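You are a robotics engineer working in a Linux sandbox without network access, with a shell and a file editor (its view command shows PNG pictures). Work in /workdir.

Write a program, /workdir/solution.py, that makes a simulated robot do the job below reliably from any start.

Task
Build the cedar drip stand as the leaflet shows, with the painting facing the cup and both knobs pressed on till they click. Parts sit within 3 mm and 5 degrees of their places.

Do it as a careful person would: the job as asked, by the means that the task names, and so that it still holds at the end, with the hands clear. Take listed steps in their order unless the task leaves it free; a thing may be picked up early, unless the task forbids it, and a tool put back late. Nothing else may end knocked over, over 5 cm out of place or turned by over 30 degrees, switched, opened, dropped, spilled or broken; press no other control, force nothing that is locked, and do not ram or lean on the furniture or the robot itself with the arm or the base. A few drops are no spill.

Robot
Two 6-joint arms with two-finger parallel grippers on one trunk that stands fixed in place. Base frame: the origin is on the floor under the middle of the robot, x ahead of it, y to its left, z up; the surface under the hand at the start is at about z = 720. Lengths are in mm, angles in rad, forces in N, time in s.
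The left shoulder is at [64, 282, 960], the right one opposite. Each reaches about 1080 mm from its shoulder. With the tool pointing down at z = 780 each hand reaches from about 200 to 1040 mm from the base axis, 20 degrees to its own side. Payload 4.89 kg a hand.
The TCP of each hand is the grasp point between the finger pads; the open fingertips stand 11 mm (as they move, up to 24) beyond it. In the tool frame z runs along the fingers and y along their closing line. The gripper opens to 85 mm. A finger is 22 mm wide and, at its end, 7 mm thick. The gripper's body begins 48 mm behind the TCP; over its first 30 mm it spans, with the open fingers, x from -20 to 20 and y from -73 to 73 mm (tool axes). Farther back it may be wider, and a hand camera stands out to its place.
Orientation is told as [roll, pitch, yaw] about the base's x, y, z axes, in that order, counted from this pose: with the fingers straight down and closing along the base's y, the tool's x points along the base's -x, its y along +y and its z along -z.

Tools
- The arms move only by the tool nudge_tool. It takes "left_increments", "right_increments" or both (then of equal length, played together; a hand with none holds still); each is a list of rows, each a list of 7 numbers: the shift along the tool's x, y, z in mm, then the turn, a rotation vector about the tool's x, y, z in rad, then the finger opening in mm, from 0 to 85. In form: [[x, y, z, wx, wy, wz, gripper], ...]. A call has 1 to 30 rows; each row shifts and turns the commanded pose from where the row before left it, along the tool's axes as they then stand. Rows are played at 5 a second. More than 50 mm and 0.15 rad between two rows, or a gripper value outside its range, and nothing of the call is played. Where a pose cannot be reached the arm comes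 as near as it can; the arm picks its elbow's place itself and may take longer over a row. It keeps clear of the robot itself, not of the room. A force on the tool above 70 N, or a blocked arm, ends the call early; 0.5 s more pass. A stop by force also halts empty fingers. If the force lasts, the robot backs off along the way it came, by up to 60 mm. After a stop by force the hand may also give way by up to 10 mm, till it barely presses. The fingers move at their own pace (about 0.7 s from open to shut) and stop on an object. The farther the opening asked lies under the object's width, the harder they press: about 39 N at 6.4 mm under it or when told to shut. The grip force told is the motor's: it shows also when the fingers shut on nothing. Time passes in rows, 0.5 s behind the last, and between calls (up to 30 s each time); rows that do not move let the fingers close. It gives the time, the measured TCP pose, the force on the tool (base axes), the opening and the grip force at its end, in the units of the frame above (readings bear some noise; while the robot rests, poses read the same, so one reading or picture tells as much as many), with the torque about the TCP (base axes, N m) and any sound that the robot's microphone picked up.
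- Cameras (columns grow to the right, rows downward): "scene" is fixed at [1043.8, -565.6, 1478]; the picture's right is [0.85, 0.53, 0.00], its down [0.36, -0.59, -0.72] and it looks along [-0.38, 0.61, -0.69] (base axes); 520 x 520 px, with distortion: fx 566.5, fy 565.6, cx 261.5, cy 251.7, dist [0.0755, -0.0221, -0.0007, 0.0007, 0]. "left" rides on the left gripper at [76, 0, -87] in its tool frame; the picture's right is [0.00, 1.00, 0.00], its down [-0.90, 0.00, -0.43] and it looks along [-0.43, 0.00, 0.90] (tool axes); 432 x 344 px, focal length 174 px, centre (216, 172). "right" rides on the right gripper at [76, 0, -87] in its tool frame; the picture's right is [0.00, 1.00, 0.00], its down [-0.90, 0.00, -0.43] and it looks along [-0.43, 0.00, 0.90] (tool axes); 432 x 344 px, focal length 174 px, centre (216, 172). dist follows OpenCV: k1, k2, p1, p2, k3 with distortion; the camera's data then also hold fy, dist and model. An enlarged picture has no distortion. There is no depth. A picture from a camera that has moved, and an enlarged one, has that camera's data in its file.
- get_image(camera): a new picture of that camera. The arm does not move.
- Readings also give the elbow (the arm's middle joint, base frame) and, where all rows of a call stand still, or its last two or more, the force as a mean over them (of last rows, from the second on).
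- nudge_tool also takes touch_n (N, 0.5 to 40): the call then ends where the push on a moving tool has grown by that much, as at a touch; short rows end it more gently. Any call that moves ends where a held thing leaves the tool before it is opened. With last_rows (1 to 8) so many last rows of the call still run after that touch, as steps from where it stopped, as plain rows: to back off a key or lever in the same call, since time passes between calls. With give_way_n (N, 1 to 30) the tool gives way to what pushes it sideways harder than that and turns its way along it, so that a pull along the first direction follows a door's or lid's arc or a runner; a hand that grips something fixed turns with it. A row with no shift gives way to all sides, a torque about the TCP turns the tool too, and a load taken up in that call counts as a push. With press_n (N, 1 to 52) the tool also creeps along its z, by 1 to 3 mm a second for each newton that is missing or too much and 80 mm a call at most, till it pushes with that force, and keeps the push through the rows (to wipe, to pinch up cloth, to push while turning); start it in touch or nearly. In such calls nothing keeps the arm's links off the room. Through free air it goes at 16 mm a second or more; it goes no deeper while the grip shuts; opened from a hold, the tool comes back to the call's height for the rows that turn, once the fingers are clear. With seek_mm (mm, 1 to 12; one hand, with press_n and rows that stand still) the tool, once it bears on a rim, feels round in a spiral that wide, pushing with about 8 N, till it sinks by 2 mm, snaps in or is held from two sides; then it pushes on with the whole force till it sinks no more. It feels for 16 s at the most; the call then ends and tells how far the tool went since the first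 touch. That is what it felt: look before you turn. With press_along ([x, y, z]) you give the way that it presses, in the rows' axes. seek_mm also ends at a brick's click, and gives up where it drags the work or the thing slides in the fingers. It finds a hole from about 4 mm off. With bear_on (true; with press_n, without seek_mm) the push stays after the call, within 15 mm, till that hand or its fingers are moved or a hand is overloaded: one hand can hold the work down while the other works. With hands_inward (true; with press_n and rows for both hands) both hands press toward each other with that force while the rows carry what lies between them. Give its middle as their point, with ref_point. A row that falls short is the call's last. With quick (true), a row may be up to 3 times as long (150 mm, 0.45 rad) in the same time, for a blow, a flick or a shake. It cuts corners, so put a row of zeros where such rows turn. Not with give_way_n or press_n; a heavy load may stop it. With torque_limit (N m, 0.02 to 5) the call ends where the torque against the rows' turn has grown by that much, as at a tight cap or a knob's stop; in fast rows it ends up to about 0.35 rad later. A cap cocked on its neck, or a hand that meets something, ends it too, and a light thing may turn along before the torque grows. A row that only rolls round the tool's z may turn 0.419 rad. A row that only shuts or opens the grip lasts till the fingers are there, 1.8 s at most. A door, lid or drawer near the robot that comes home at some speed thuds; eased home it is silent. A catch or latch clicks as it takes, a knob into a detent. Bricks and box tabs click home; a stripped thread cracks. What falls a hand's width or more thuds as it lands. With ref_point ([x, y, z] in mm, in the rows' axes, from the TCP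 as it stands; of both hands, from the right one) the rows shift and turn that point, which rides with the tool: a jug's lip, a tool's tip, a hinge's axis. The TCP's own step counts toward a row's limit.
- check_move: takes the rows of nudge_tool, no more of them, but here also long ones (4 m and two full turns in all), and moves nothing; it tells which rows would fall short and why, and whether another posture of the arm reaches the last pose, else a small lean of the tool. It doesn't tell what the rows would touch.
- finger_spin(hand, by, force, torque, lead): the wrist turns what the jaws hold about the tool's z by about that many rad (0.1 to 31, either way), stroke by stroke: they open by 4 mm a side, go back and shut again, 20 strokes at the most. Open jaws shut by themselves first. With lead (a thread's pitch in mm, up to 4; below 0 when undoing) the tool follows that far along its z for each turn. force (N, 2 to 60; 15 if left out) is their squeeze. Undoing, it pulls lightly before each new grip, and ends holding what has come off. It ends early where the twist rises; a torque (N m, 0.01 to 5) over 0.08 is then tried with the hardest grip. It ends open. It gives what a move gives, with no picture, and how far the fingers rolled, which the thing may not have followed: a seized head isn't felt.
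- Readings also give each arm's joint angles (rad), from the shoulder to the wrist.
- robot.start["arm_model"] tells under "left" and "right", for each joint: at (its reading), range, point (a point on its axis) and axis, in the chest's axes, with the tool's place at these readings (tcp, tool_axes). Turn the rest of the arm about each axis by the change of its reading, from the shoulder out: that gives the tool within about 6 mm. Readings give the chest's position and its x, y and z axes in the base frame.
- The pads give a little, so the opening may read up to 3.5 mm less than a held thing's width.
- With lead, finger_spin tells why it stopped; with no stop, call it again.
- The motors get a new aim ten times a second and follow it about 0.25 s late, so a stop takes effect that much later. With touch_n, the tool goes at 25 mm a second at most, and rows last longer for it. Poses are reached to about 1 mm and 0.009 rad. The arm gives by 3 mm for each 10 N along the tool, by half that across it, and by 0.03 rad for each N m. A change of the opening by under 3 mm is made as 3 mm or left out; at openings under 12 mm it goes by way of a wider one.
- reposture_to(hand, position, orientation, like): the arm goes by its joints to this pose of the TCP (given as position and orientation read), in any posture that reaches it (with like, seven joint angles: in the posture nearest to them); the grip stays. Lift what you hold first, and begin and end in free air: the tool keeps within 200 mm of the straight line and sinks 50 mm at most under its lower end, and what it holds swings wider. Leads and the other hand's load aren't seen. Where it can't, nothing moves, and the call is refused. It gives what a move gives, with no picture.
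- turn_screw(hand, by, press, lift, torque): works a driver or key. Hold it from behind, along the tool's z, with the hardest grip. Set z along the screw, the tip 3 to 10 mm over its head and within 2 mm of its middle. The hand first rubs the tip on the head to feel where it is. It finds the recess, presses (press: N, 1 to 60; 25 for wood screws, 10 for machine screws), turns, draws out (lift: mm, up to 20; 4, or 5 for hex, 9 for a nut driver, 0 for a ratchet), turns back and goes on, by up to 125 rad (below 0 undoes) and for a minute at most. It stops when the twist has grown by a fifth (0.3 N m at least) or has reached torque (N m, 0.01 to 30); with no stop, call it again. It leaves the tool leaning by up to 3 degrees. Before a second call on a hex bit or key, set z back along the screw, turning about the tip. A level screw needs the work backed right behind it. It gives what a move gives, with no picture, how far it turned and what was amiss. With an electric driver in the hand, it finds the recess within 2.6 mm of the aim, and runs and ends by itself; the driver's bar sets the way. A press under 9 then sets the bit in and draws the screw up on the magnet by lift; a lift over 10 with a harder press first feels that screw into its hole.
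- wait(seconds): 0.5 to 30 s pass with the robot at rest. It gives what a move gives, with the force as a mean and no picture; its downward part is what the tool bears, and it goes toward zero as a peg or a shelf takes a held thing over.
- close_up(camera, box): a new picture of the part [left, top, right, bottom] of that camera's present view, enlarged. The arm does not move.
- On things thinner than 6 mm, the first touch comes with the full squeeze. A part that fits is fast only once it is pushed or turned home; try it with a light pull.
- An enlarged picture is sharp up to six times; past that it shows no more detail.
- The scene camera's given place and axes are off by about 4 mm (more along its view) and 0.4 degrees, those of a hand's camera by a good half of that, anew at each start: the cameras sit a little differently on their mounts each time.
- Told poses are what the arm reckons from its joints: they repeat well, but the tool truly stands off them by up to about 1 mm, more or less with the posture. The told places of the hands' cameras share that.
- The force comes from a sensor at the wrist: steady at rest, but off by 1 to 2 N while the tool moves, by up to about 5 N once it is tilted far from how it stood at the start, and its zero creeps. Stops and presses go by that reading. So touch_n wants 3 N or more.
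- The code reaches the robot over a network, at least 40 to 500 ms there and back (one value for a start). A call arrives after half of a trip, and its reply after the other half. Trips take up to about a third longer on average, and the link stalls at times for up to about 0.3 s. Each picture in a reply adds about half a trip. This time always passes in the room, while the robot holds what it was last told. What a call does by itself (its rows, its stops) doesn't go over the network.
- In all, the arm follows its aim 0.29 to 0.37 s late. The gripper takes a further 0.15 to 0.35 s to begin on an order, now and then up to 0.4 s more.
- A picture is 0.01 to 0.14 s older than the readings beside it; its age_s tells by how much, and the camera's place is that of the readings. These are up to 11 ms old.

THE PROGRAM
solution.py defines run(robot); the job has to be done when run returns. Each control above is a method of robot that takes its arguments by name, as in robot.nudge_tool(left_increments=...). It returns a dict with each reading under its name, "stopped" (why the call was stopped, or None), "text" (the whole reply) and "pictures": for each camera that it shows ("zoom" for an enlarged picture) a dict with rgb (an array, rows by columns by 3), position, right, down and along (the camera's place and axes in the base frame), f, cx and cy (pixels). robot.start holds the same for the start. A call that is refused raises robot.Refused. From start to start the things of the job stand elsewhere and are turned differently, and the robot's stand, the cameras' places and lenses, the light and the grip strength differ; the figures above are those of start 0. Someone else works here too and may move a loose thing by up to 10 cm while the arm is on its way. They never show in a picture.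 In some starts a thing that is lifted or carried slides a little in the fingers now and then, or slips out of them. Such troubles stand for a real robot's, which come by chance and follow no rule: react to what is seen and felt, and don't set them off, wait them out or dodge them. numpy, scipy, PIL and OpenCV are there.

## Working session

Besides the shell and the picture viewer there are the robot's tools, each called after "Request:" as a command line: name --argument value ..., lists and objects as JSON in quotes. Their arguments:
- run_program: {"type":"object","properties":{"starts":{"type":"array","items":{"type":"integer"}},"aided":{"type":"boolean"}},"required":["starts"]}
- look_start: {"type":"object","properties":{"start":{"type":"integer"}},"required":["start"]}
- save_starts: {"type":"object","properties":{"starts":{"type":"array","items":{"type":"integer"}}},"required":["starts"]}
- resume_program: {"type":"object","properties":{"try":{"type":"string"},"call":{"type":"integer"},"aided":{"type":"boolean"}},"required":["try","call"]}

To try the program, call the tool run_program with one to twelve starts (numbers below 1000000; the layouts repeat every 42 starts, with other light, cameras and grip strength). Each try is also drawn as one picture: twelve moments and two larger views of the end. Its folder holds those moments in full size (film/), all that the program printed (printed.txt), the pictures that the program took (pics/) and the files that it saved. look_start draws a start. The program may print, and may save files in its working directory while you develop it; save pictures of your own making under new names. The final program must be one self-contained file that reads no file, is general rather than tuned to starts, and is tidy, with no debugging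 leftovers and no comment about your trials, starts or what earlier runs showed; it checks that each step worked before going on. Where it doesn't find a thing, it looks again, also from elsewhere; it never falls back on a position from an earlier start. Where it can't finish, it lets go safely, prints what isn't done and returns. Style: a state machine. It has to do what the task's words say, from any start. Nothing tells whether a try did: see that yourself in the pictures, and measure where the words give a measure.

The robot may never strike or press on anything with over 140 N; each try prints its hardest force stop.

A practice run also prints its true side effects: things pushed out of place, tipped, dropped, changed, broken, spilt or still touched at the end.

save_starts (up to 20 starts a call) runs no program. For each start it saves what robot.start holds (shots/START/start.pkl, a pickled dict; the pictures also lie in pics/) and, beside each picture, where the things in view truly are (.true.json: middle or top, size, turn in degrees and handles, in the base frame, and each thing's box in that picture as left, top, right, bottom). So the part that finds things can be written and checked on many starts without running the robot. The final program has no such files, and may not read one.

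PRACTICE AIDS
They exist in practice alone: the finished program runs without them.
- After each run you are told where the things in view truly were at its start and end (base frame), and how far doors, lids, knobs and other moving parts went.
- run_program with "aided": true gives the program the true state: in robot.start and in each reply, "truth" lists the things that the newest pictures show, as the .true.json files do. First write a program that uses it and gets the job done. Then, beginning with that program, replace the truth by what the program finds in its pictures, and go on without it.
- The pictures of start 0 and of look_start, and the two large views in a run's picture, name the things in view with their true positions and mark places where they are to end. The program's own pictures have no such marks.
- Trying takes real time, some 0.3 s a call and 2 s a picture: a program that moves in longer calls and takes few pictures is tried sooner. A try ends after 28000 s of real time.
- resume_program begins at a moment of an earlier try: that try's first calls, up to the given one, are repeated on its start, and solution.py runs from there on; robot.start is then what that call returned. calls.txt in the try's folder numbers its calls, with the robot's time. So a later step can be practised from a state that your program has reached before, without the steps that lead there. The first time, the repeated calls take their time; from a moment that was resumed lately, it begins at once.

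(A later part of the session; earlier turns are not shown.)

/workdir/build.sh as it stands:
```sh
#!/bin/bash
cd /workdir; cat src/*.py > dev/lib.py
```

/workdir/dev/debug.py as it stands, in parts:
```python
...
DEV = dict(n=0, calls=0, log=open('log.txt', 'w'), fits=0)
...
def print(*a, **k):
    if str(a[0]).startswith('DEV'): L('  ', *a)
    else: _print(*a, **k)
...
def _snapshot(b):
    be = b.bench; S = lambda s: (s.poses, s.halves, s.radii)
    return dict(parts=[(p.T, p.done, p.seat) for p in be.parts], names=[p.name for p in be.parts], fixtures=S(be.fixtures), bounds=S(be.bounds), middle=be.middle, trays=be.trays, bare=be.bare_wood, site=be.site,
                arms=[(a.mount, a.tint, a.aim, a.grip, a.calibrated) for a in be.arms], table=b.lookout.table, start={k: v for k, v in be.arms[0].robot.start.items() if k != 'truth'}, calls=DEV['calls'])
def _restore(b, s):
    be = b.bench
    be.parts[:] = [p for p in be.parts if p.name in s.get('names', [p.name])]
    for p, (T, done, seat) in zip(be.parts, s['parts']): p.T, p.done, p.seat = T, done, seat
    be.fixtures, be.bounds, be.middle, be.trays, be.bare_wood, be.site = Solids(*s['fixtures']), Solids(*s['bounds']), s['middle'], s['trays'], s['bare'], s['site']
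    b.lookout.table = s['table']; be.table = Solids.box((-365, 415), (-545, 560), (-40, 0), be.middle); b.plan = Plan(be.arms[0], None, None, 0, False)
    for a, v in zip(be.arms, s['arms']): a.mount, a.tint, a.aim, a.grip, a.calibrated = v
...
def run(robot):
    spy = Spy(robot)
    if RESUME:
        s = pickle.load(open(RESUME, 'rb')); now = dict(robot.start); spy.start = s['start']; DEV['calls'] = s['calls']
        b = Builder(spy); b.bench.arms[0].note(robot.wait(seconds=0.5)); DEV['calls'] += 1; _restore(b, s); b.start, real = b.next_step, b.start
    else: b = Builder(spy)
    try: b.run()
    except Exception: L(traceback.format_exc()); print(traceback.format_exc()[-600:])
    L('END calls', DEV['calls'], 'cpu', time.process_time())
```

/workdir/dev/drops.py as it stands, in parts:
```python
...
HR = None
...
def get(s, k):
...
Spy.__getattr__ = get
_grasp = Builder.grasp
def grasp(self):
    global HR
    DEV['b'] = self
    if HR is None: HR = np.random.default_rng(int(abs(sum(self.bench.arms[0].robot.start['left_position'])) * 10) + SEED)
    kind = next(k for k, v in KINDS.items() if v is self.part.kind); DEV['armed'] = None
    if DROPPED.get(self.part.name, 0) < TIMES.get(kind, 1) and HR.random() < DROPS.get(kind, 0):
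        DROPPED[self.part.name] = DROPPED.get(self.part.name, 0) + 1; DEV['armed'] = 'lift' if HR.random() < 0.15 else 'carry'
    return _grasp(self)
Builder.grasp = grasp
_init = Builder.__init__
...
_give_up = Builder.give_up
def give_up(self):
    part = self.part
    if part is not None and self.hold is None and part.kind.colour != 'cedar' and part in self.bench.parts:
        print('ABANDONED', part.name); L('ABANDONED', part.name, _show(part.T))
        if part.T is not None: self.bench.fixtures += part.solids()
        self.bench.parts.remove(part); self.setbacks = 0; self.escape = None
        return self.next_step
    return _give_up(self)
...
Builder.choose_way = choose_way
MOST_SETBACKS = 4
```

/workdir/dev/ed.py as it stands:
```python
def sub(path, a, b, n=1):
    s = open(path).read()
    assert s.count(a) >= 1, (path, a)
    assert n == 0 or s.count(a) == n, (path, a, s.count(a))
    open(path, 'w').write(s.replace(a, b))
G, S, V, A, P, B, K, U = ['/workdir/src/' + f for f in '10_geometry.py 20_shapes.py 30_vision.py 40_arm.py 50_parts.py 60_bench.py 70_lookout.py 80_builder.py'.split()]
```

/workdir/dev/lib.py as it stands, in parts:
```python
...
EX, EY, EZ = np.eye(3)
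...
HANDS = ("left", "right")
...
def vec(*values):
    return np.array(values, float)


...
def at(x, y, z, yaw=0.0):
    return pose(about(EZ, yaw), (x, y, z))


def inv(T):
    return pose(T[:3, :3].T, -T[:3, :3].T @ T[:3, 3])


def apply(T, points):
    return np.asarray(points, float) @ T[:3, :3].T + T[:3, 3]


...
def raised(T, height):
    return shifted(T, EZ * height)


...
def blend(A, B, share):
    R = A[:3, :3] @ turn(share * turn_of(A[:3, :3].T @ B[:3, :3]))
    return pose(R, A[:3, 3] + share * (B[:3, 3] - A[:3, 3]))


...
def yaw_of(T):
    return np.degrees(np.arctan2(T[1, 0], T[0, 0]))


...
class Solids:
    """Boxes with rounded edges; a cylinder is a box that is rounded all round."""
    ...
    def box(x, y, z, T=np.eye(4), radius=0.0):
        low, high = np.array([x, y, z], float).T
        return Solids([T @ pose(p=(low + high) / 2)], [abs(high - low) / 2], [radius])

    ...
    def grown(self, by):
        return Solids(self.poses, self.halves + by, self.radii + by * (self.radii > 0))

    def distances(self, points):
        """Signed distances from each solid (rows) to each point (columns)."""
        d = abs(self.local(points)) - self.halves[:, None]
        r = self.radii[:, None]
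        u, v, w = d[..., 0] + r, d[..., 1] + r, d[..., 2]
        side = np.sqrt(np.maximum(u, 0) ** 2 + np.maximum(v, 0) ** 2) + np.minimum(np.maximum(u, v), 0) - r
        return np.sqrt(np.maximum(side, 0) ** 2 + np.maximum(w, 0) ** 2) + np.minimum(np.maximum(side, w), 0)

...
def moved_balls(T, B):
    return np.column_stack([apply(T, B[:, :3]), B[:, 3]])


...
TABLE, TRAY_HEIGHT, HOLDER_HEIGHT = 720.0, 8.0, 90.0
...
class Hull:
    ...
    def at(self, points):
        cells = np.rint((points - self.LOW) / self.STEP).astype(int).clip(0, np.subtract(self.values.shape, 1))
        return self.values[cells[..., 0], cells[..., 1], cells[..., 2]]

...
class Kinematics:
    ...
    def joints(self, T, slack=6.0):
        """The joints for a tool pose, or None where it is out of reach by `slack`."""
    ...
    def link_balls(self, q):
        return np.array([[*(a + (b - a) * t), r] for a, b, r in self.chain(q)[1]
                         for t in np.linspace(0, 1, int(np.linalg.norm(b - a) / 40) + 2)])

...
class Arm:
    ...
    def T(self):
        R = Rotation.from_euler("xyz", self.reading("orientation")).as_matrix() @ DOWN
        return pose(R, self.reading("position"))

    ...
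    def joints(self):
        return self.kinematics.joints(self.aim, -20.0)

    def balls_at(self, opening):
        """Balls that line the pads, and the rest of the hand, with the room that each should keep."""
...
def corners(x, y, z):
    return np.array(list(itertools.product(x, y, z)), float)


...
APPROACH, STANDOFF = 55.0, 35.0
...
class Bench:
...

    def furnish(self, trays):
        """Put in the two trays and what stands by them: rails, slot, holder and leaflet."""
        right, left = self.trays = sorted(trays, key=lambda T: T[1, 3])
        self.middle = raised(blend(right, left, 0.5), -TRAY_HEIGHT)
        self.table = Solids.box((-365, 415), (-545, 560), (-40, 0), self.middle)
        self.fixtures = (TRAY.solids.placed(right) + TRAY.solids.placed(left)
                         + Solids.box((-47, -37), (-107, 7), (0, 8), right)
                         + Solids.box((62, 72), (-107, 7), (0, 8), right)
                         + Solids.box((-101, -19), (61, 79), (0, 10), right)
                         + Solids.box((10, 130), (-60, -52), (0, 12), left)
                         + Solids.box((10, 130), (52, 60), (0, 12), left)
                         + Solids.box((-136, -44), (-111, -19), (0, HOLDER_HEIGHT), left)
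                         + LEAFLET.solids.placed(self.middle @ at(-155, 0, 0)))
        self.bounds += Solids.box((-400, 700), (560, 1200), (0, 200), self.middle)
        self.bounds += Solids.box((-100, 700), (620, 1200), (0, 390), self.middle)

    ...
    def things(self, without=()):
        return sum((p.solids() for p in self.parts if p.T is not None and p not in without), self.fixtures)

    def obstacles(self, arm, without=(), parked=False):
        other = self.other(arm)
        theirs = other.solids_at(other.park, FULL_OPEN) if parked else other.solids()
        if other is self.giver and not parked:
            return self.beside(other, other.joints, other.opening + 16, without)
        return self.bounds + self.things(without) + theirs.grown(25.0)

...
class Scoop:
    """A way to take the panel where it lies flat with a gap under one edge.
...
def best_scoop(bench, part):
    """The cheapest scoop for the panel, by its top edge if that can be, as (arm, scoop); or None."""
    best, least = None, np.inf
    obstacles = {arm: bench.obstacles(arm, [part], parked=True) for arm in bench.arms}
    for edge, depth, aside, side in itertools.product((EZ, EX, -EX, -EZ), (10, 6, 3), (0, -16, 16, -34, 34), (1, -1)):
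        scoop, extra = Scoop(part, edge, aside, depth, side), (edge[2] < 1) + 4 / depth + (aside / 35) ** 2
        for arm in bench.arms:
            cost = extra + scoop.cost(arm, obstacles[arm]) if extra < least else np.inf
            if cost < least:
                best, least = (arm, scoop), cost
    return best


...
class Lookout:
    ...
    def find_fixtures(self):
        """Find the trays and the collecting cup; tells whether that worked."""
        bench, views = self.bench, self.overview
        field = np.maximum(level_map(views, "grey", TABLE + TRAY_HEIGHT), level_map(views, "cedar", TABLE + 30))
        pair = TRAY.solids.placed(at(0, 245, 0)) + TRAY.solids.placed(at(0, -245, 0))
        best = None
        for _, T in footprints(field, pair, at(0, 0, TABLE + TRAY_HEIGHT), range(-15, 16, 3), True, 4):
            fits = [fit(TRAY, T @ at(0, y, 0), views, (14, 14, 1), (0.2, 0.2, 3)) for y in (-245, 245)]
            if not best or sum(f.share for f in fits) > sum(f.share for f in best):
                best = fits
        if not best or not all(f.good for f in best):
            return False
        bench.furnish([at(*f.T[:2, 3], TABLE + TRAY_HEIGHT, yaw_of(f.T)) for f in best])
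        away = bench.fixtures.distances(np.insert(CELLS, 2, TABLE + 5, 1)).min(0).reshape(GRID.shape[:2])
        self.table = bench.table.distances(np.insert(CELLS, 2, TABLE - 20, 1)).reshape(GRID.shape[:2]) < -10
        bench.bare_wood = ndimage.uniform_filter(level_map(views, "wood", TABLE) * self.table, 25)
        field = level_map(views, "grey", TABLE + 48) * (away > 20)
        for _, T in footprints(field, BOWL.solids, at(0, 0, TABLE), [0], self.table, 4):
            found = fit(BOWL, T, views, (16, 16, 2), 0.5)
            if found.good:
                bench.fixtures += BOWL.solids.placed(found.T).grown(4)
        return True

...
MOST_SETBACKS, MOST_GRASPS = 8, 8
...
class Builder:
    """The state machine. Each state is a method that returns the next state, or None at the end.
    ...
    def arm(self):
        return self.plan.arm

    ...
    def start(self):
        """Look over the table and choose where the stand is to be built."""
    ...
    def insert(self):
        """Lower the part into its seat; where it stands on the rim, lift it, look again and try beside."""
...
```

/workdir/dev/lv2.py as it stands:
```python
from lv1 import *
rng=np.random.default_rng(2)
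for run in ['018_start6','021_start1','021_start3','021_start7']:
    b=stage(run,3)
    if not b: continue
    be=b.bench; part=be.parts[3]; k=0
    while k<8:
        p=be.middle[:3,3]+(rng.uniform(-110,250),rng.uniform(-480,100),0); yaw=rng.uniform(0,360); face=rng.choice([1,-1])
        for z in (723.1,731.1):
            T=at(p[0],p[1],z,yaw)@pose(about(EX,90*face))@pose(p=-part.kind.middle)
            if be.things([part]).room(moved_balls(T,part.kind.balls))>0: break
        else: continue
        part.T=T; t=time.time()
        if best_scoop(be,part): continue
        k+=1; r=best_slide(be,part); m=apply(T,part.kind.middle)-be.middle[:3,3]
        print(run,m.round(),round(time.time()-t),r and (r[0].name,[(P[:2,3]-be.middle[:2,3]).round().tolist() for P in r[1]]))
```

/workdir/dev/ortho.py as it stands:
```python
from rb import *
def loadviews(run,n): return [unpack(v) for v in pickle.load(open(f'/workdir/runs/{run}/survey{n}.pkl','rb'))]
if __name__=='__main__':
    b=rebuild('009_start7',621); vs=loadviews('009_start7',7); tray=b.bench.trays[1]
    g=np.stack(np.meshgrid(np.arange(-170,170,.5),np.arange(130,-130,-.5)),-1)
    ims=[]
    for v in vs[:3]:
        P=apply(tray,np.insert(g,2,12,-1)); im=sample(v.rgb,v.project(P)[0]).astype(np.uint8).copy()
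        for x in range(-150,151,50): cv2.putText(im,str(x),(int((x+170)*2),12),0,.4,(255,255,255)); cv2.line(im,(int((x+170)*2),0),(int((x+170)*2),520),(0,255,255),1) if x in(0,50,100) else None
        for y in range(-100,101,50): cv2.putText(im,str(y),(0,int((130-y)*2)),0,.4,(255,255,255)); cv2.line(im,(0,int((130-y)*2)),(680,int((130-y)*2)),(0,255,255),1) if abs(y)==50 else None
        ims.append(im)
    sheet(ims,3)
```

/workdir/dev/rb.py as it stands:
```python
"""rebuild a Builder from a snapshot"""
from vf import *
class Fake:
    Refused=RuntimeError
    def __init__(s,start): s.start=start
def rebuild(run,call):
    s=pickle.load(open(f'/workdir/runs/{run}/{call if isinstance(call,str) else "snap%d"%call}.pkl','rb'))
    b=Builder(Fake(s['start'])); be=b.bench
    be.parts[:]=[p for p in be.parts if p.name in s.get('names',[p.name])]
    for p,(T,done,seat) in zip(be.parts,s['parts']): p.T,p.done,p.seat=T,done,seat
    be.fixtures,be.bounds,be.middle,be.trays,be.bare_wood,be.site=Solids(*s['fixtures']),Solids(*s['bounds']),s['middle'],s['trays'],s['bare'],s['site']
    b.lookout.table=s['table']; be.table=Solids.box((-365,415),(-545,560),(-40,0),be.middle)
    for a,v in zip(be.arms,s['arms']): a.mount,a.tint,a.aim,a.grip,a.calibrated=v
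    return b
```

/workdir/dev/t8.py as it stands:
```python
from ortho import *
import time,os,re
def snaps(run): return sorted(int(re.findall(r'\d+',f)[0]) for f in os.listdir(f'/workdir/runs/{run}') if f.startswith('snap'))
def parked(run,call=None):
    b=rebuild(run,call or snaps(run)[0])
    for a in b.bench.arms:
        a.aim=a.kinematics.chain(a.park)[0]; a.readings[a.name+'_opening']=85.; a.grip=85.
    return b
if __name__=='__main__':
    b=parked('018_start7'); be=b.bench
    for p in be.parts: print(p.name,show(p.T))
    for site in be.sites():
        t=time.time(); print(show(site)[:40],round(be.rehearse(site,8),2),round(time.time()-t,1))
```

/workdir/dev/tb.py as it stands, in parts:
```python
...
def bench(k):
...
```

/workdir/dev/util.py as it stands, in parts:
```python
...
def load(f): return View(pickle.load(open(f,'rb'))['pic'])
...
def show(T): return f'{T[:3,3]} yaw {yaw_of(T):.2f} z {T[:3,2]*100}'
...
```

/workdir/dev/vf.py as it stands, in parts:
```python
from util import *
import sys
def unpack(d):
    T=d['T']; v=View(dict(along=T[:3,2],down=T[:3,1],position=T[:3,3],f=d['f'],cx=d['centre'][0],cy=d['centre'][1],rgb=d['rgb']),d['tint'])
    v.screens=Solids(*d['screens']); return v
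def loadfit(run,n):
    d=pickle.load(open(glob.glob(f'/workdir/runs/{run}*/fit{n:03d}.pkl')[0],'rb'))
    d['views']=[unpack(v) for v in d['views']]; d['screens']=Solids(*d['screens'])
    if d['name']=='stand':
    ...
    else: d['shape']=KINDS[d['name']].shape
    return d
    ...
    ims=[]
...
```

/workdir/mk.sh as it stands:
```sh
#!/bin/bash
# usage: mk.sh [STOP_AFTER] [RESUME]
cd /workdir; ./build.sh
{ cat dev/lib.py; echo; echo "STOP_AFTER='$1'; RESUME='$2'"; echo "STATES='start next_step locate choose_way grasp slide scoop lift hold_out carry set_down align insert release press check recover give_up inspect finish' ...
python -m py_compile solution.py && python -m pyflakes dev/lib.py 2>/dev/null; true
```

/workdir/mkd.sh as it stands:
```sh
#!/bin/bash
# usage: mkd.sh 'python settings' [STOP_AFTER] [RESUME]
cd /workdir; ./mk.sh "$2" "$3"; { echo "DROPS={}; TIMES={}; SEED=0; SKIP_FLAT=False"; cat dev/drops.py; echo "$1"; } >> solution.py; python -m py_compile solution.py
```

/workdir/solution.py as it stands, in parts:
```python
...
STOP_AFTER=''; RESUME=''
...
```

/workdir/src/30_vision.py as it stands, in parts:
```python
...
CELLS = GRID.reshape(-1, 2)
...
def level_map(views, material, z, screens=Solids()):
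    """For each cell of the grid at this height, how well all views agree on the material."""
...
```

```bash
cd /workdir/dev; cat > /tmp/ed1.py <<'E'
from t8 import *
from ortho import loadviews
import glob
for d in sorted(glob.glob('/workdir/runs/021_start*')+glob.glob('/workdir/runs/018_start*')+glob.glob('/workdir/runs/019_start*')):
    run=d.split('/')[-1]
    try: c=snaps(run)[0]; s=pickle.load(open(f'{d}/snap{c}.pkl','rb')); views=loadviews(f'{d}/survey1.pkl')
    except Exception as e: print(run,'skip',repr(e)[:60]); continue
    M=s['middle']; f=level_map(views,'wood',TABLE)
    loc=apply(inv(M),np.insert(CELLS,2,TABLE,1)); f=f.ravel()
    out=[]
    for x0 in (-100,50,200):
        ys=np.arange(-640,-440,6); pr=[f[(abs(loc[:,0]-x0)<50)&(abs(loc[:,1]-y)<4)] for y in ys]; pr=np.array([p.mean() if len(p) else np.nan for p in pr])
        out.append(ys[np.argmax(pr>0.5)])
    print(run,M[:2,3].round(),round(yaw_of(M),1),out)
E
PYTHONPATH=. python /tmp/ed1.py; grep -n "GRID\b" ../src/30_vision.py | head -3
```

```text
239:GRID = np.stack(np.meshgrid(np.arange(300, 1164, CELL), np.arange(-760, 704, CELL)), -1)
240:CELLS = GRID.reshape(-1, 2)
245:    points = np.insert(GRID[60:-60:3, 40:160:3].reshape(-1, 2), 2, TABLE, 1)Traceback (most recent call last):
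  File "/tmp/ed1.py", line 1, in <module>
    from t8 import *
  File "/workdir/dev/t8.py", line 1, in <module>
    from ortho import *
  File "/workdir/dev/ortho.py", line 1, in <module>
    from rb import *
  File "/workdir/dev/rb.py", line 2, in <module>
    from vf import *
  File "/workdir/dev/vf.py", line 1, in <module>
    from util import *
  File "/workdir/dev/util.py", line 1, in <module>
    import pickle,numpy as np,cv2,glob,json
ModuleNotFoundError: No module named 'cv2'
```

```bash
cd /workdir/dev; cp /tmp/ed1.py te1.py; python te1.py
```

```text
018_start13 skip TypeError("loadviews() missing 1 required positional argumen
018_start2 skip TypeError("loadviews() missing 1 required positional argumen
018_start4 skip TypeError("loadviews() missing 1 required positional argumen
018_start5 skip TypeError("loadviews() missing 1 required positional argumen
018_start6 skip TypeError("loadviews() missing 1 required positional argumen
018_start7 skip TypeError("loadviews() missing 1 required positional argumen
019_start6 skip IndexError('list index out of range')
021_start1 skip TypeError("loadviews() missing 1 required positional argumen
021_start10 skip TypeError("loadviews() missing 1 required positional argumen
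021_start11 skip TypeError("loadviews() missing 1 required positional argumen
021_start3 skip TypeError("loadviews() missing 1 required positional argumen
021_start7 skip TypeError("loadviews() missing 1 required positional argumen
021_start8 skip TypeError("loadviews() missing 1 required positional argumen
```

```bash
cd /workdir/dev; grep -n "def loadviews" -A4 ortho.py; sed -i "s|loadviews(f'{d}/survey1.pkl')|loadviews(run,1)|" te1.py; python te1.py
```

```text
2:def loadviews(run,n): return [unpack(v) for v in pickle.load(open(f'/workdir/runs/{run}/survey{n}.pkl','rb'))]
3-if __name__=='__main__':
4-    b=rebuild('009_start7',621); vs=loadviews('009_start7',7); tray=b.bench.trays[1]
5-    g=np.stack(np.meshgrid(np.arange(-170,170,.5),np.arange(130,-130,-.5)),-1)
6-    ims=[]
018_start13 [ 680. -117.] 1.3 [np.int64(-544), np.int64(-544), np.int64(-550)]
018_start2 [ 778. -119.] -0.6 [np.int64(-550), np.int64(-544), np.int64(-544)]
018_start4 [745. -70.] 1.4 [np.int64(-538), np.int64(-544), np.int64(-550)]
018_start5 [683. -66.] -0.1 [np.int64(-550), np.int64(-550), np.int64(-550)]
018_start6 [792.  25.] -1.6 [np.int64(-544), np.int64(-538), np.int64(-538)]
018_start7 [835. -67.] -0.2 [np.int64(-550), np.int64(-550), np.int64(-556)]
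019_start6 skip IndexError('list index out of range')
021_start1 [698.  81.] 0.8 [np.int64(-544), np.int64(-544), np.int64(-550)]
021_start10 [684. -16.] -0.1 [np.int64(-550), np.int64(-550), np.int64(-550)]
021_start11 [756.  28.] 2.5 [np.int64(-538), np.int64(-544), np.int64(-550)]
021_start3 [779.  21.] -0.4 [np.int64(-538), np.int64(-538), np.int64(-538)]
021_start7 [835. -66.] -0.2 [np.int64(-550), np.int64(-550), np.int64(-550)]
021_start8 [806. -32.] 1.1 [np.int64(-526), np.int64(-532), np.int64(-532)]
```

```bash
cd /workdir/dev; cat > /tmp/e1.py <<'E'
from ed import *
W='/workdir/src/65_lever.py'
sub(B,'''    def furnish(self, trays):
        """Put in the two trays and what stands by them: rails, slot, holder and leaflet."""
        right, left = self.trays = sorted(trays, key=lambda T: T[1, 3])
        self.middle = raised(blend(right, left, 0.5), -TRAY_HEIGHT)
        self.table = Solids.box((-365, 415), (-545, 560), (-40, 0), self.middle)
''','''    def furnish(self, trays, wood):
        """Put in the table as far as `wood` shows it, the trays, and their rails, slot and holder, and the leaflet."""
        right, left = self.trays = sorted(trays, key=lambda T: T[1, 3])
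        self.middle = raised(blend(right, left, 0.5), -TRAY_HEIGHT)
        x, y, _ = apply(inv(self.middle), np.insert(CELLS, 2, TABLE, 1)).T
        edge = -510 - 60 * np.mean(wood.ravel()[(abs(x) < 150) & (abs(y + 540) < 30)] > 0.5)
        self.table = Solids.box((-365, 415), (edge, 560), (-40, 0), self.middle)
''')
sub(B,'''    def obstacles(self, arm, without=(), parked=False):''','''    def obstacles(self, arm, without=(), parked=False, ground=None):''')
sub(B,'''        return self.bounds + self.things(without) + theirs.grown(25.0)''','''        return (ground or self.bounds) + self.things(without) + theirs.grown(25.0)''')
sub(K,'''        bench.furnish([at(*f.T[:2, 3], TABLE + TRAY_HEIGHT, yaw_of(f.T)) for f in best])
''','''        wood = level_map(views, "wood", TABLE)
        bench.furnish([at(*f.T[:2, 3], TABLE + TRAY_HEIGHT, yaw_of(f.T)) for f in best], wood)
''')
sub(K,'''uniform_filter(level_map(views, "wood", TABLE) * self.table, 25)''','''uniform_filter(wood * self.table, 25)''')
sub(W,'''    obstacles = {arm: bench.obstacles(arm, [part], parked=True) for arm in bench.arms}
''','''    ground = bench.table if part.T[1, 3] < bench.middle[1, 3] - 400 else bench.bounds
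    obstacles = {arm: bench.obstacles(arm, [part], True, ground) for arm in bench.arms}
''')
sub('/workdir/dev/debug.py',"middle=be.middle,","middle=be.middle, top=S(be.table),")
sub('/workdir/dev/debug.py',"be.table = Solids.box((-365, 415), (-545, 560), (-40, 0), be.middle);","be.table = Solids(*s['top']) if 'top' in s else Solids.box((-365, 415), (-540, 560), (-40, 0), be.middle);")
E
PYTHONPATH=. python /tmp/e1.py; cd ..; ./build.sh; cd dev; grep -n furnish *.py | grep -v lib.py; sed -i 's/rng.uniform(-110,250),rng.uniform(-480,100),0)/rng.uniform(-110,200),rng.uniform(-470,60),0)/; s/        if best_scoop(be,part): continue/        if best_scoop(be,part) or (z>725 and (abs(p[0]-be.middle[0,3])>130 or abs(p[1]-be.middle[1,3]+245)>95)): continue/' lv2.py; python lv2.py
```

```text
off.py:7:    O=at(ox,oy,728,yaw); b.furnish([O@at(0,-245,0),O@at(0,245,0)])
tb.py:14:    be.furnish([at(*t[n][0]['centre'][:2],728,0) for n in ('post board','sock board')])
018_start6 [ 188. -438.    3.] 1 None
018_start6 [ 136. -442.    3.] 0 ('right', [[136.0, -442.0], [136.0, -442.0], [134.0, -519.0]])
018_start6 [ 188. -463.    3.] 1 None
018_start6 [ -36. -430.    3.] 0 ('right', [[-36.0, -430.0], [-22.0, -456.0], [-24.0, -515.0]])
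018_start6 [ -28. -464.    3.] 0 ('right', [[-28.0, -464.0], [-2.0, -479.0], [-3.0, -515.0]])
018_start6 [185. -58.   3.] 1 None
018_start6 [174. -37.   3.] 1 None
018_start6 [154. -63.   3.] 1 None
021_start1 [ 121. -457.    3.] 0 ('right', [[121.0, -457.0], [121.0, -457.0], [122.0, -513.0]])
021_start1 [  90. -456.    3.] 0 ('right', [[90.0, -456.0], [90.0, -456.0], [91.0, -514.0]])
021_start1 [ 109. -446.    3.] 0 ('right', [[109.0, -446.0], [109.0, -446.0], [110.0, -513.0]])
021_start1 [ 135. -449.    3.] 0 ('right', [[135.0, -449.0], [135.0, -449.0], [136.0, -513.0]])
021_start1 [  67. -467.    3.] 0 ('right', [[67.0, -467.0], [67.0, -467.0], [68.0, -514.0]])
021_start1 [ 128. -183.   11.] 0 None
021_start1 [ 158. -454.    3.] 0 ('right', [[158.0, -454.0], [158.0, -454.0], [159.0, -513.0]])
021_start1 [131.  43.   3.] 0 None
021_start7 [  50. -435.    3.] 0 ('right', [[50.0, -435.0], [50.0, -435.0], [49.0, -515.0]])
021_start7 [179.  24.   3.] 1 None
021_start7 [ -78. -446.    3.] 0 ('right', [[-78.0, -446.0], [-78.0, -446.0], [-79.0, -515.0]])
021_start7 [ 196. -404.    3.] 1 None
021_start7 [ 155. -425.    3.] 1 None
021_start7 [119.  58.   3.] 1 None
021_start7 [  86. -434.    3.] 1 ('right', [[86.0, -434.0], [-18.0, -493.0], [-18.0, -515.0]])
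021_start7 [169.  -2.   3.] 1 None
```

```bash
cd /workdir/dev; cat > /tmp/e1.py <<'E'
from ed import *
D='/workdir/dev/drops.py'
sub(D,'''_grasp = Builder.grasp
def grasp(self):''','''_grasp = Builder.lift
def grasp(self):''')
sub(D,"Builder.grasp = grasp","Builder.lift = grasp")
sub(D,"DEV['armed'] = 'lift' if HR.random() < 0.15 else 'carry'","DEV['armed'] = 'lift' if HR.random() < 0.15 and not self.bench.giver else 'carry'")
sub(D,"MOST_SETBACKS = 4","MOST_SETBACKS = 7; MOST_GRASPS = 12")
sub('/workdir/dev/debug.py',"s = pickle.load(open(RESUME, 'rb')); now","s = min((pickle.load(open(f, 'rb')) for f in RESUME.split()), key=lambda s: sum(np.linalg.norm(a[2][:3, 3] - robot.start[h + '_position']) for a, h in zip(s['arms'], HANDS))); now")
E
PYTHONPATH=. python /tmp/e1.py; cat > ps.py <<'E'
from lv1 import *
import sys
k=int(sys.argv[1])
for run in sys.argv[2:]:
    for c in snaps(run):
        s=pickle.load(open(f'/workdir/runs/{run}/snap{c}.pkl','rb')); d=[p[1] for p in s['parts']]
        if all(d[:k]) and not d[k]: print(f'/workdir/runs/{run}/snap{c}.pkl'); break
E
python ps.py 3 018_start6 018_start2 018_start4 021_start1 021_start3 021_start8 021_start10 021_start11 | tee /tmp/snaps; cd ..; ./mkd.sh "DROPS=dict(panel=1); TIMES=dict(panel=3); SEED=1" panel "$(cat /tmp/snaps | tr '\n' ' ')"
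```

```text
/workdir/runs/018_start6/snap147.pkl
/workdir/runs/018_start2/snap113.pkl
/workdir/runs/018_start4/snap140.pkl
/workdir/runs/021_start1/snap145.pkl
/workdir/runs/021_start8/snap149.pkl
/workdir/runs/021_start10/snap118.pkl
/workdir/runs/021_start11/snap123.pkl
```

Request:
resume_program --try "018_start6" --call 147 --aided true

```text
start 6: the program ran to its end; ended at 2448 s after 777 calls; force stops 0; side effects: none; picture: runs/022_start6/film.png
truly, at the start (base frame, mm): cedar stand base middle [856.0, 29.0, 732.0], turned 90.0 degrees; grooved post middle [794.0, -301.0, 756.0], turned 88.0 degrees; grooved post middle [796.0, -238.0, 756.0], turned 88.0 degrees; painted panel middle [728.0, -147.0, 788.0], turned 178.0 degrees; little blue cup middle [726.0, 504.0, 749.0], turned -127.0 degrees; cedar top board middle [870.0, 269.0, 747.0], turned 88.0 degrees; new coffee sock middle [709.0, 234.0, 786.0], turned 178.0 degrees; dark knob middle [845.0, -161.0, 740.0], turned 8.0 degrees; dark knob middle [680.0, -77.0, 732.0], turned 77.0 degrees; sock board middle [800.0, 271.0, 769.0], turned 88.0 degrees; drip stand leaflet middle [542.0, 33.0, 853.0], turned 88.0 degrees; post board middle [786.0, -219.0, 735.0], turned 88.0 degrees
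truly, at the end (base frame, mm): cedar stand base middle [764.0, 25.0, 732.0], turned -141.0 degrees; grooved post middle [729.0, -30.0, 825.0], turned 39.0 degrees; grooved post middle [824.0, 50.0, 825.0], turned -141.0 degrees; painted panel middle [718.0, 80.0, 747.0], turned -176.0 degrees; little blue cup middle [748.0, 44.0, 779.0], turned 177.0 degrees; cedar top board middle [764.0, 25.0, 907.0], turned -140.0 degrees; new coffee sock middle [732.0, 63.0, 882.0], turned -140.0 degrees; dark knob middle [729.0, -29.0, 930.0], turned -88.0 degrees; dark knob middle [824.0, 50.0, 930.0], turned -126.0 degrees
truly, parts that move: corn mill crank turns from 0 (shut) to 360 (open) degrees: -0 at the start, -0 to -0 on the way, -0 at the end
setback with the panel: it has slipped out of the fingers
setback with the panel: no grasp is found for it
setback with the panel: no grasp is found for it
setback with the panel: no grasp is found for it
setback with the panel: no grasp is found for it
setback with the panel: no grasp is found for it
setback with the panel: no grasp is found for it
setback with the panel: no grasp is found for it
ABANDONED panel
setback with the cup: it does not sit in its place
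setback with the cup: it does not sit in its place
setback with the cup: it does not sit in its place
setback with the cup: it does not sit in its place
setback with the cup: it does not sit in its place
setback with the cup: it does not sit in its place
setback with the cup: it does not sit in its place
setback with the cup: it does not sit in its place
ABANDONED cup
the drip stand is built
```

```bash
cd /workdir; grep -n "^==\|SETBACK\|HARNESS\|TRUE\|    at\|plan" runs/022_start6/log.txt | head -50 | cut -c1-200; ls runs/022_start6 | grep -v fit | tr '\n' ' '
```

```text
1:== next_step [] call 148 cpu 1
2:== locate [panel] call 148 cpu 1
4:      TRUE grooved post [823.0, 49.0, 824.0] -141.0 0
5:      TRUE dark knob [683.0, -472.0, 736.0] 180.0 0
10:    at [ 728.1 -147.6  727.4] yaw 178.3 z [0. 0. 1.]
11:== choose_way [panel] call 154 cpu 5
12:    plan right cost 0.27 final True mating True grasp [  0.   0. 120.] z [ 0.  0. -1.] x [-1.  0.  0.] goal [776.4   9.2 740. ] yaw -140.6 z [0. 0. 1.]
13:== grasp [panel] call 154 cpu 5
20:== lift [panel] call 160 cpu 5
24:== carry [panel] call 162 cpu 6
26:   HARNESS opens at row 26 of 30
28:!! SETBACK it has slipped out of the fingers
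29:== recover [panel] call 164 cpu 6
31:      TRUE grooved post [729.0, -30.0, 824.0] 39.0 0
32:      TRUE grooved post [824.0, 50.0, 824.0] -141.0 0
48:== next_step [panel] call 181 cpu 41
49:== locate [panel] call 181 cpu 41
54:    at [714.8 140.3 730.5] yaw 5.0 z [ 0.06 -0.98  0.2 ]
55:== choose_way [panel] call 185 cpu 61
56:!! SETBACK no grasp is found for it
57:== recover [panel] call 185 cpu 61
72:== next_step [panel] call 202 cpu 68
73:== locate [panel] call 202 cpu 68
79:    at [714.7 140.2 730.5] yaw 4.9 z [ 0.06 -0.98  0.2 ]
80:== choose_way [panel] call 207 cpu 71
81:!! SETBACK no grasp is found for it
82:== recover [panel] call 207 cpu 71
97:== next_step [panel] call 224 cpu 78
98:== locate [panel] call 224 cpu 78
103:    at [714.8 139.9 730.6] yaw 4.8 z [ 0.06 -0.98  0.2 ]
104:== choose_way [panel] call 228 cpu 81
105:!! SETBACK no grasp is found for it
106:== recover [panel] call 228 cpu 81
121:== next_step [panel] call 245 cpu 88
122:== locate [panel] call 245 cpu 88
127:    at [715.  140.4 730.9] yaw 4.9 z [ 0.06 -0.98  0.2 ]
128:== choose_way [panel] call 249 cpu 90
129:!! SETBACK no grasp is found for it
130:== recover [panel] call 249 cpu 91
145:== next_step [panel] call 265 cpu 96
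146:== locate [panel] call 265 cpu 96
151:    at [714.8 140.7 730.1] yaw 5.0 z [ 0.05 -0.98  0.21]
152:== choose_way [panel] call 269 cpu 98
153:!! SETBACK no grasp is found for it
154:== recover [panel] call 269 cpu 99
169:== next_step [panel] call 286 cpu 103
170:== locate [panel] call 286 cpu 103
175:    at [714.8 140.3 730.7] yaw 4.9 z [ 0.06 -0.98  0.2 ]
176:== choose_way [panel] call 290 cpu 105
177:!! SETBACK no grasp is found for it
calls.txt film film.png log.txt pics printed.txt snap148.pkl snap181.pkl snap202.pkl snap224.pkl snap245.pkl snap265.pkl snap286.pkl snap307.pkl snap312.pkl snap372.pkl snap434.pkl snap492.pkl snap548.pkl snap606.pkl snap663.pkl snap722.pkl snap763.pkl snap800.pkl snap841.pkl snap884.pkl snap920.pkl solution.py survey1.pkl survey10.pkl survey11.pkl survey12.pkl survey13.pkl survey14.pkl survey2.pkl survey3.pkl survey4.pkl survey5.pkl survey6.pkl survey7.pkl survey8.pkl survey9.pkl way154.pkl way185.pkl way207.pkl way228.pkl way249.pkl way269.pkl way290.pkl way312.pkl way317.pkl way377.pkl way438.pkl way496.pkl way552.pkl way610.pkl way668.pkl way726.pkl way767.pkl way805.pkl way846.pkl way889.pkl 
```

View /workdir/runs/022_start6/film.png

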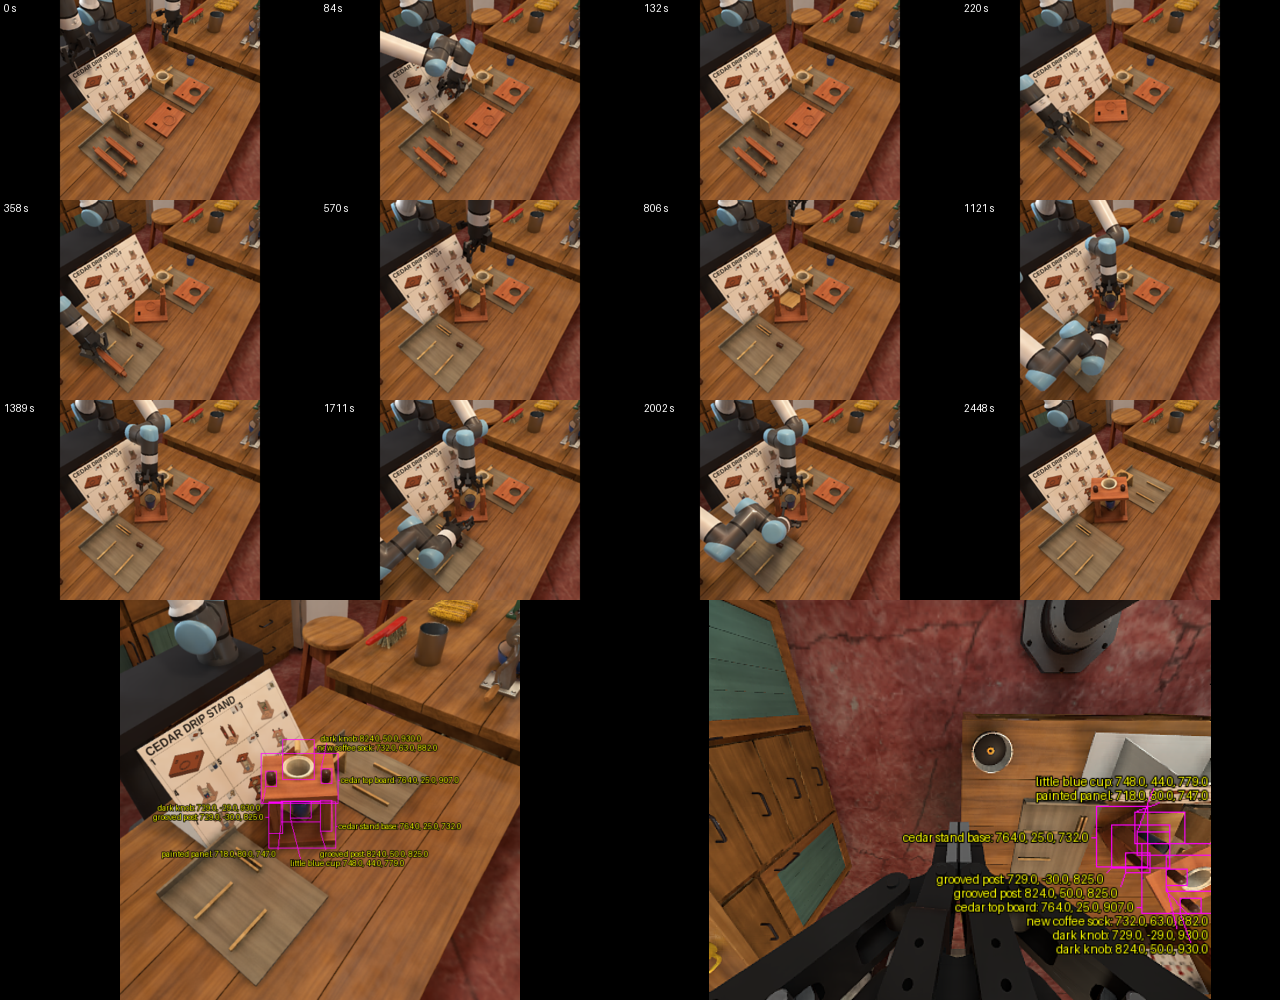

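```bash
cd /workdir/dev; cat n1.py | head -30; cat t8.py | head -20; cat rb.py | head -20; cat > lv3.py <<'E'
from lv1 import *
import sys
def way(run,c):
    s=pickle.load(open(f'/workdir/runs/{run}/way{c}.pkl','rb')); b=parked(run,max(x for x in snaps(run) if x<=c)); be=b.bench
    for p,(T,done,seat) in zip(be.parts,s['parts']): p.T,p.done,p.seat=T,done,seat
    return b,be
def why(be,arm,poses,opening,obs):
    for i,T in enumerate(poses):
        q=arm.kinematics.joints(T,10.)
        if q is None: return f'{i}:reach'
        hand=moved_balls(T,np.vstack(arm.balls_at(opening))); lin=np.vstack([hand,arm.kinematics.link_balls(q)+vec(0,0,0,12)])
        d=obs.distances(lin[:,:3])-lin[:,3]
        if d.min()<0:
            k,j=np.unravel_index(d.argmin(),d.shape); return f'{i}:{d.min():.0f} solid{k}{(obs.poses[k,:3,3]-be.middle[:3,3]).round().astype(int).tolist()} {"pad" if j<len(arm.balls_at(opening)[0]) else "hand" if j<len(hand) else "link"}'
    return 'ok'
if __name__=='__main__':
    b,be=way(sys.argv[1],int(sys.argv[2])); part=be.parts[3]
    print(show(part.T),(apply(part.T,corners((-55,55),(0,),(0,120)))-be.middle[:3,3]).round())
    for edge in (EZ,EX,-EX,-EZ):
        for depth,aside in itertools.product((6,),(0,-34,34)):
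            for side in (1,-1):
                sc=Scoop(part,edge,aside,depth,side); pinch=sc.T@sc.grasp.T
                poses=[raised(T,2.5) for T in sc.entry]+sc.swing+[raised(sc.entry[0],APPROACH),pinch,raised(pinch,40)]
                print(edge,aside,side,sc.level,[why(be,a,poses,30.,be.obstacles(a,[part],True)) for a in be.arms])
E
python lv3.py 022_start6 185
```

```text
from t8 import *
import sys,collections
def lastway(run,name,k=0):
    L=open(f'/workdir/runs/{run}/log.txt').read().split('\n')
    c=[int(re.search(r'call (\d+)',L[i-1]).group(1)) for i,l in enumerate(L) if 'SETBACK no grasp' in l and name in L[i-1]]
    return c[k]
CASES=[('021_start3','second post',0),('021_start7','cup',0),('021_start10','second knob',0),('021_start11','first knob',0)]
def case(run,name,k=0):
    b=parked(run,f'way{lastway(run,name,k)}'); part=next(p for p in b.bench.parts if p.name==name); return b,b.bench,part
if __name__=='__main__':
  for run,name,k in CASES:
    b,be,part=case(run,name,k); print('==',run,name,show(part.T)); print('   site',show(be.base.T))
    t=time.time(); picks=list(be.picks(part,part.T)); print('   picks',len(picks),round(time.time()-t,1))
    for arm,g,c in sorted(picks,key=lambda p:p[2])[:6]: print('     ',arm.name,round(c,2),g.T[:3,3],g.T[:3,2],(part.T@g.T)[:3,2])
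    print('   spots',np.array(be.free_spots(part)).round().tolist())
    for p in be.parts:
        if p is not part and p.T is not None and gap(p.T,part.T)[0]<250: print('   near',p.name,show(p.T))
from ortho import *
import time,os,re
def snaps(run): return sorted(int(re.findall(r'\d+',f)[0]) for f in os.listdir(f'/workdir/runs/{run}') if f.startswith('snap'))
def parked(run,call=None):
    b=rebuild(run,call or snaps(run)[0])
    for a in b.bench.arms:
        a.aim=a.kinematics.chain(a.park)[0]; a.readings[a.name+'_opening']=85.; a.grip=85.
    return b
if __name__=='__main__':
    b=parked('018_start7'); be=b.bench
    for p in be.parts: print(p.name,show(p.T))
    for site in be.sites():
        t=time.time(); print(show(site)[:40],round(be.rehearse(site,8),2),round(time.time()-t,1))
"""rebuild a Builder from a snapshot"""
from vf import *
class Fake:
    Refused=RuntimeError
    def __init__(s,start): s.start=start
def rebuild(run,call):
    s=pickle.load(open(f'/workdir/runs/{run}/{call if isinstance(call,str) else "snap%d"%call}.pkl','rb'))
    b=Builder(Fake(s['start'])); be=b.bench
    be.parts[:]=[p for p in be.parts if p.name in s.get('names',[p.name])]
    for p,(T,done,seat) in zip(be.parts,s['parts']): p.T,p.done,p.seat=T,done,seat
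    be.fixtures,be.bounds,be.middle,be.trays,be.bare_wood,be.site=Solids(*s['fixtures']),Solids(*s['bounds']),s['middle'],s['trays'],s['bare'],s['site']
    b.lookout.table=s['table']; be.table=Solids.box((-365,415),(-545,560),(-40,0),be.middle)
    for a,v in zip(be.arms,s['arms']): a.mount,a.tint,a.aim,a.grip,a.calibrated=v
    return b
[714.77 140.29 730.52] yaw 4.97 z [  5.75 -97.81  20.02] [[-132.  111.    3.]
 [-125.   -7.   27.]
 [ -23.  120.   18.]
 [ -16.    3.   42.]]
[0. 0. 1.] 0 1 True ['0:-26 solid23[-66, -57, 100] hand', '0:reach']
[0. 0. 1.] 0 -1 True ['0:-26 solid23[-66, -57, 100] hand', '0:-26 solid23[-66, -57, 100] hand']
[0. 0. 1.] -34 1 True ['0:-5 solid23[-66, -57, 100] hand', '0:reach']
[0. 0. 1.] -34 -1 True ['0:-8 solid23[-66, -57, 100] hand', '0:-27 solid13[-230, 6, 132] link']
[0. 0. 1.] 34 1 True ['0:-20 solid24[-49, -59, 100] hand', '0:reach']
[0. 0. 1.] 34 -1 True ['0:-20 solid24[-49, -59, 100] hand', '0:-20 solid24[-49, -59, 100] hand']
[1. 0. 0.] 0 1 True ['0:reach', '0:reach']
[1. 0. 0.] 0 -1 True ['0:reach', '0:reach']
[1. 0. 0.] -34 1 True ['0:reach', '0:reach']
[1. 0. 0.] -34 -1 True ['0:reach', '0:reach']
[1. 0. 0.] 34 1 True ['0:reach', '0:reach']
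[1. 0. 0.] 34 -1 True ['0:reach', '0:reach']
[-1. -0. -0.] 0 1 True ['0:-55 solid14[-287, 8, 65] link', '0:-43 solid14[-287, 8, 65] link']
[-1. -0. -0.] 0 -1 True ['0:-55 solid14[-287, 8, 65] link', '0:-43 solid14[-287, 8, 65] link']
[-1. -0. -0.] -34 1 True ['0:-50 solid14[-287, 8, 65] link', '0:-48 solid14[-287, 8, 65] link']
[-1. -0. -0.] -34 -1 True ['0:-50 solid14[-287, 8, 65] link', '0:-48 solid14[-287, 8, 65] link']
[-1. -0. -0.] 34 1 True ['0:-50 solid14[-287, 8, 65] link', '0:-48 solid13[-230, 6, 132] link']
[-1. -0. -0.] 34 -1 True ['0:-50 solid14[-287, 8, 65] link', '0:-48 solid13[-230, 6, 132] link']
[-0. -0. -1.] 0 1 False ['0:-57 solid12[-85, 183, 53] hand', '0:reach']
[-0. -0. -1.] 0 -1 False ['0:reach', '0:reach']
[-0. -0. -1.] -34 1 False ['0:-42 solid12[-85, 183, 53] hand', '0:reach']
[-0. -0. -1.] -34 -1 False ['0:reach', '0:reach']
[-0. -0. -1.] 34 1 False ['0:-34 solid12[-85, 183, 53] hand', '0:reach']
[-0. -0. -1.] 34 -1 False ['0:reach', '0:reach']
```

```bash
cd /workdir/dev; cat cr.py; python cr.py 022_start6 1 718 80 747
```

```text
"""crops of a survey around a point: cr.py run n x y z ..."""
from t8 import *
import sys
def crops(run,n,p,r=110,size=300,mask=None):
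    out=[]
    for v in loadviews(run,n):
        u,d=v.project(np.array([p],float)); u=u[0]; h=r*v.f/d[0]
        if (u<0).any() or (u>v.size).any(): continue
        M=np.float32([[2*h/size,0,u[0]-h],[0,2*h/size,u[1]-h]])
        src=v.rgb if mask is None else np.dstack([v.material(mask)*255]*3)
        out.append(cv2.warpAffine(np.clip(src,0,255).astype(np.uint8),M,(size,size),flags=cv2.WARP_INVERSE_MAP|cv2.INTER_CUBIC))
    return out
if __name__=='__main__':
    a=sys.argv[1:]; ims=[]
    while a:
        c=crops(a[0],int(a[1]),list(map(float,a[2:5])))[:5]; ims+=c+[np.zeros((300,300,3),np.uint8)]*(5-len(c)); a=a[5:]
    sheet(ims,5)
```

```bash
cd /workdir/dev; cat > /tmp/e1.py <<'E'
from ed import *
D='/workdir/dev/drops.py'
sub(D,'''    part = self.part
    if part is not None and self.hold''','''    part = self.part
    if part is not None and part.name == STOP_AFTER: return _give_up(self)
    if part is not None and self.hold''')
sub(D,"MOST_SETBACKS = 7; MOST_GRASPS = 12","""MOST_SETBACKS = 7; MOST_GRASPS = 12
_choose2 = Builder.choose_way
def choose_way(self):
    try: out = _choose2(self); DEV['stuck'] = 0; return out
    except Setback:
        DEV['stuck'] = DEV.get('stuck', 0) + 1
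        if DEV['stuck'] >= 2: DEV['stuck'] = 0; return self.give_up
        raise
Builder.choose_way = choose_way""")
E
PYTHONPATH=. python /tmp/e1.py; cd ..; ./mkd.sh "DROPS=dict(panel=1); TIMES=dict(panel=3); SEED=1" panel "$(cat /tmp/snaps | tr '\n' ' ')"
```

```text
(no output)
```

Request:
resume_program --try "018_start2" --call 113 --aided true

```text
start 2: the program ran to its end; ended at 558 s after 88 calls; force stops 0; side effects: none; picture: runs/023_start2/film.png
truly, at the start (base frame, mm): cedar stand base middle [842.0, -116.0, 732.0], turned 161.0 degrees; grooved post middle [787.0, -445.0, 756.0], turned 89.0 degrees; grooved post middle [788.0, -382.0, 756.0], turned 89.0 degrees; painted panel middle [718.0, -292.0, 788.0], turned 179.0 degrees; little blue cup middle [707.0, 300.0, 749.0], turned 175.0 degrees; cedar top board middle [852.0, 127.0, 747.0], turned 89.0 degrees; new coffee sock middle [692.0, 89.0, 786.0], turned 179.0 degrees; dark knob middle [833.0, -293.0, 744.0], turned 89.0 degrees; dark knob middle [1008.0, -265.0, 732.0], turned 37.0 degrees; drip stand leaflet middle [529.0, -115.0, 853.0], turned 89.0 degrees; sock board middle [783.0, 127.0, 769.0], turned 89.0 degrees; post board middle [778.0, -363.0, 735.0], turned 89.0 degrees; white collecting cup middle [485.0, -595.0, 745.0], turned 90.0 degrees
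truly, at the end (base frame, mm): cedar stand base middle [750.0, -118.0, 732.0], turned -141.0 degrees; grooved post middle [811.0, -95.0, 824.0], turned -142.0 degrees; grooved post middle [714.0, -172.0, 824.0], turned 39.0 degrees; painted panel middle [894.0, -107.0, 736.0], turned -91.0 degrees; little blue cup middle [707.0, 300.0, 749.0], turned 175.0 degrees; cedar top board middle [852.0, 127.0, 747.0], turned 89.0 degrees; new coffee sock middle [692.0, 89.0, 786.0], turned 179.0 degrees; dark knob middle [833.0, -293.0, 744.0], turned 89.0 degrees; dark knob middle [1008.0, -265.0, 732.0], turned 37.0 degrees
truly, parts that move: corn mill crank turns from 0 (shut) to 360 (open) degrees: -0 at the start, -0 to -0 on the way, -0 at the end
setback with the panel: it has slipped out of the fingers
setback with the panel: it has slipped out of the fingers
setback with the panel: no grasp is found for it
not done: panel, cup, top board, first knob, second knob, sock
```

Request:
resume_program --try "018_start4" --call 140 --aided true

```text
start 4: the program ran to its end; ended at 1042 s after 230 calls; force stops 0; side effects: none; picture: runs/024_start4/film.png
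truly, at the start (base frame, mm): cedar stand base middle [752.0, -72.0, 732.0], turned 101.0 degrees; grooved post middle [764.0, -397.0, 756.0], turned 91.0 degrees; grooved post middle [763.0, -334.0, 756.0], turned 91.0 degrees; painted panel middle [690.0, -247.0, 788.0], turned -179.0 degrees; little blue cup middle [582.0, 391.0, 749.0], turned -146.0 degrees; cedar top board middle [810.0, 176.0, 747.0], turned 91.0 degrees; new coffee sock middle [651.0, 133.0, 786.0], turned -179.0 degrees; dark knob middle [805.0, -244.0, 744.0], turned 91.0 degrees; dark knob middle [927.0, -14.0, 732.0], turned -92.0 degrees; post board middle [752.0, -316.0, 735.0], turned 91.0 degrees; sock board middle [740.0, 174.0, 769.0], turned 91.0 degrees; drip stand leaflet middle [495.0, -77.0, 853.0], turned 91.0 degrees; white collecting cup middle [435.0, -545.0, 745.0], turned 90.0 degrees
truly, at the end (base frame, mm): cedar stand base middle [716.0, -68.0, 732.0], turned -138.0 degrees; grooved post middle [776.0, -41.0, 824.0], turned -138.0 degrees; grooved post middle [684.0, -124.0, 824.0], turned 42.0 degrees; painted panel middle [730.0, -82.0, 800.0], turned -138.0 degrees; little blue cup middle [582.0, 391.0, 749.0], turned -146.0 degrees; cedar top board middle [810.0, 176.0, 747.0], turned 91.0 degrees; new coffee sock middle [651.0, 133.0, 786.0], turned -179.0 degrees; dark knob middle [805.0, -244.0, 744.0], turned 91.0 degrees; dark knob middle [927.0, -14.0, 732.0], turned -92.0 degrees; sock board middle [740.0, 174.0, 769.0], turned 91.0 degrees; drip stand leaflet middle [495.0, -77.0, 853.0], turned 91.0 degrees; post board middle [752.0, -316.0, 735.0], turned 91.0 degrees
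truly, parts that move: corn mill crank turns from 0 (shut) to 360 (open) degrees: -0 at the start, -0 to -0 on the way, -0 at the end
setback with the panel: it has slipped out of the fingers
setback with the panel: it has slipped out of the fingers
setback with the panel: the fingers do not shut on it as they should
setback with the panel: the fingers do not shut on it as they should
setback with the panel: it has slipped out of the fingers
setback with the panel: the fingers do not shut on it as they should
```

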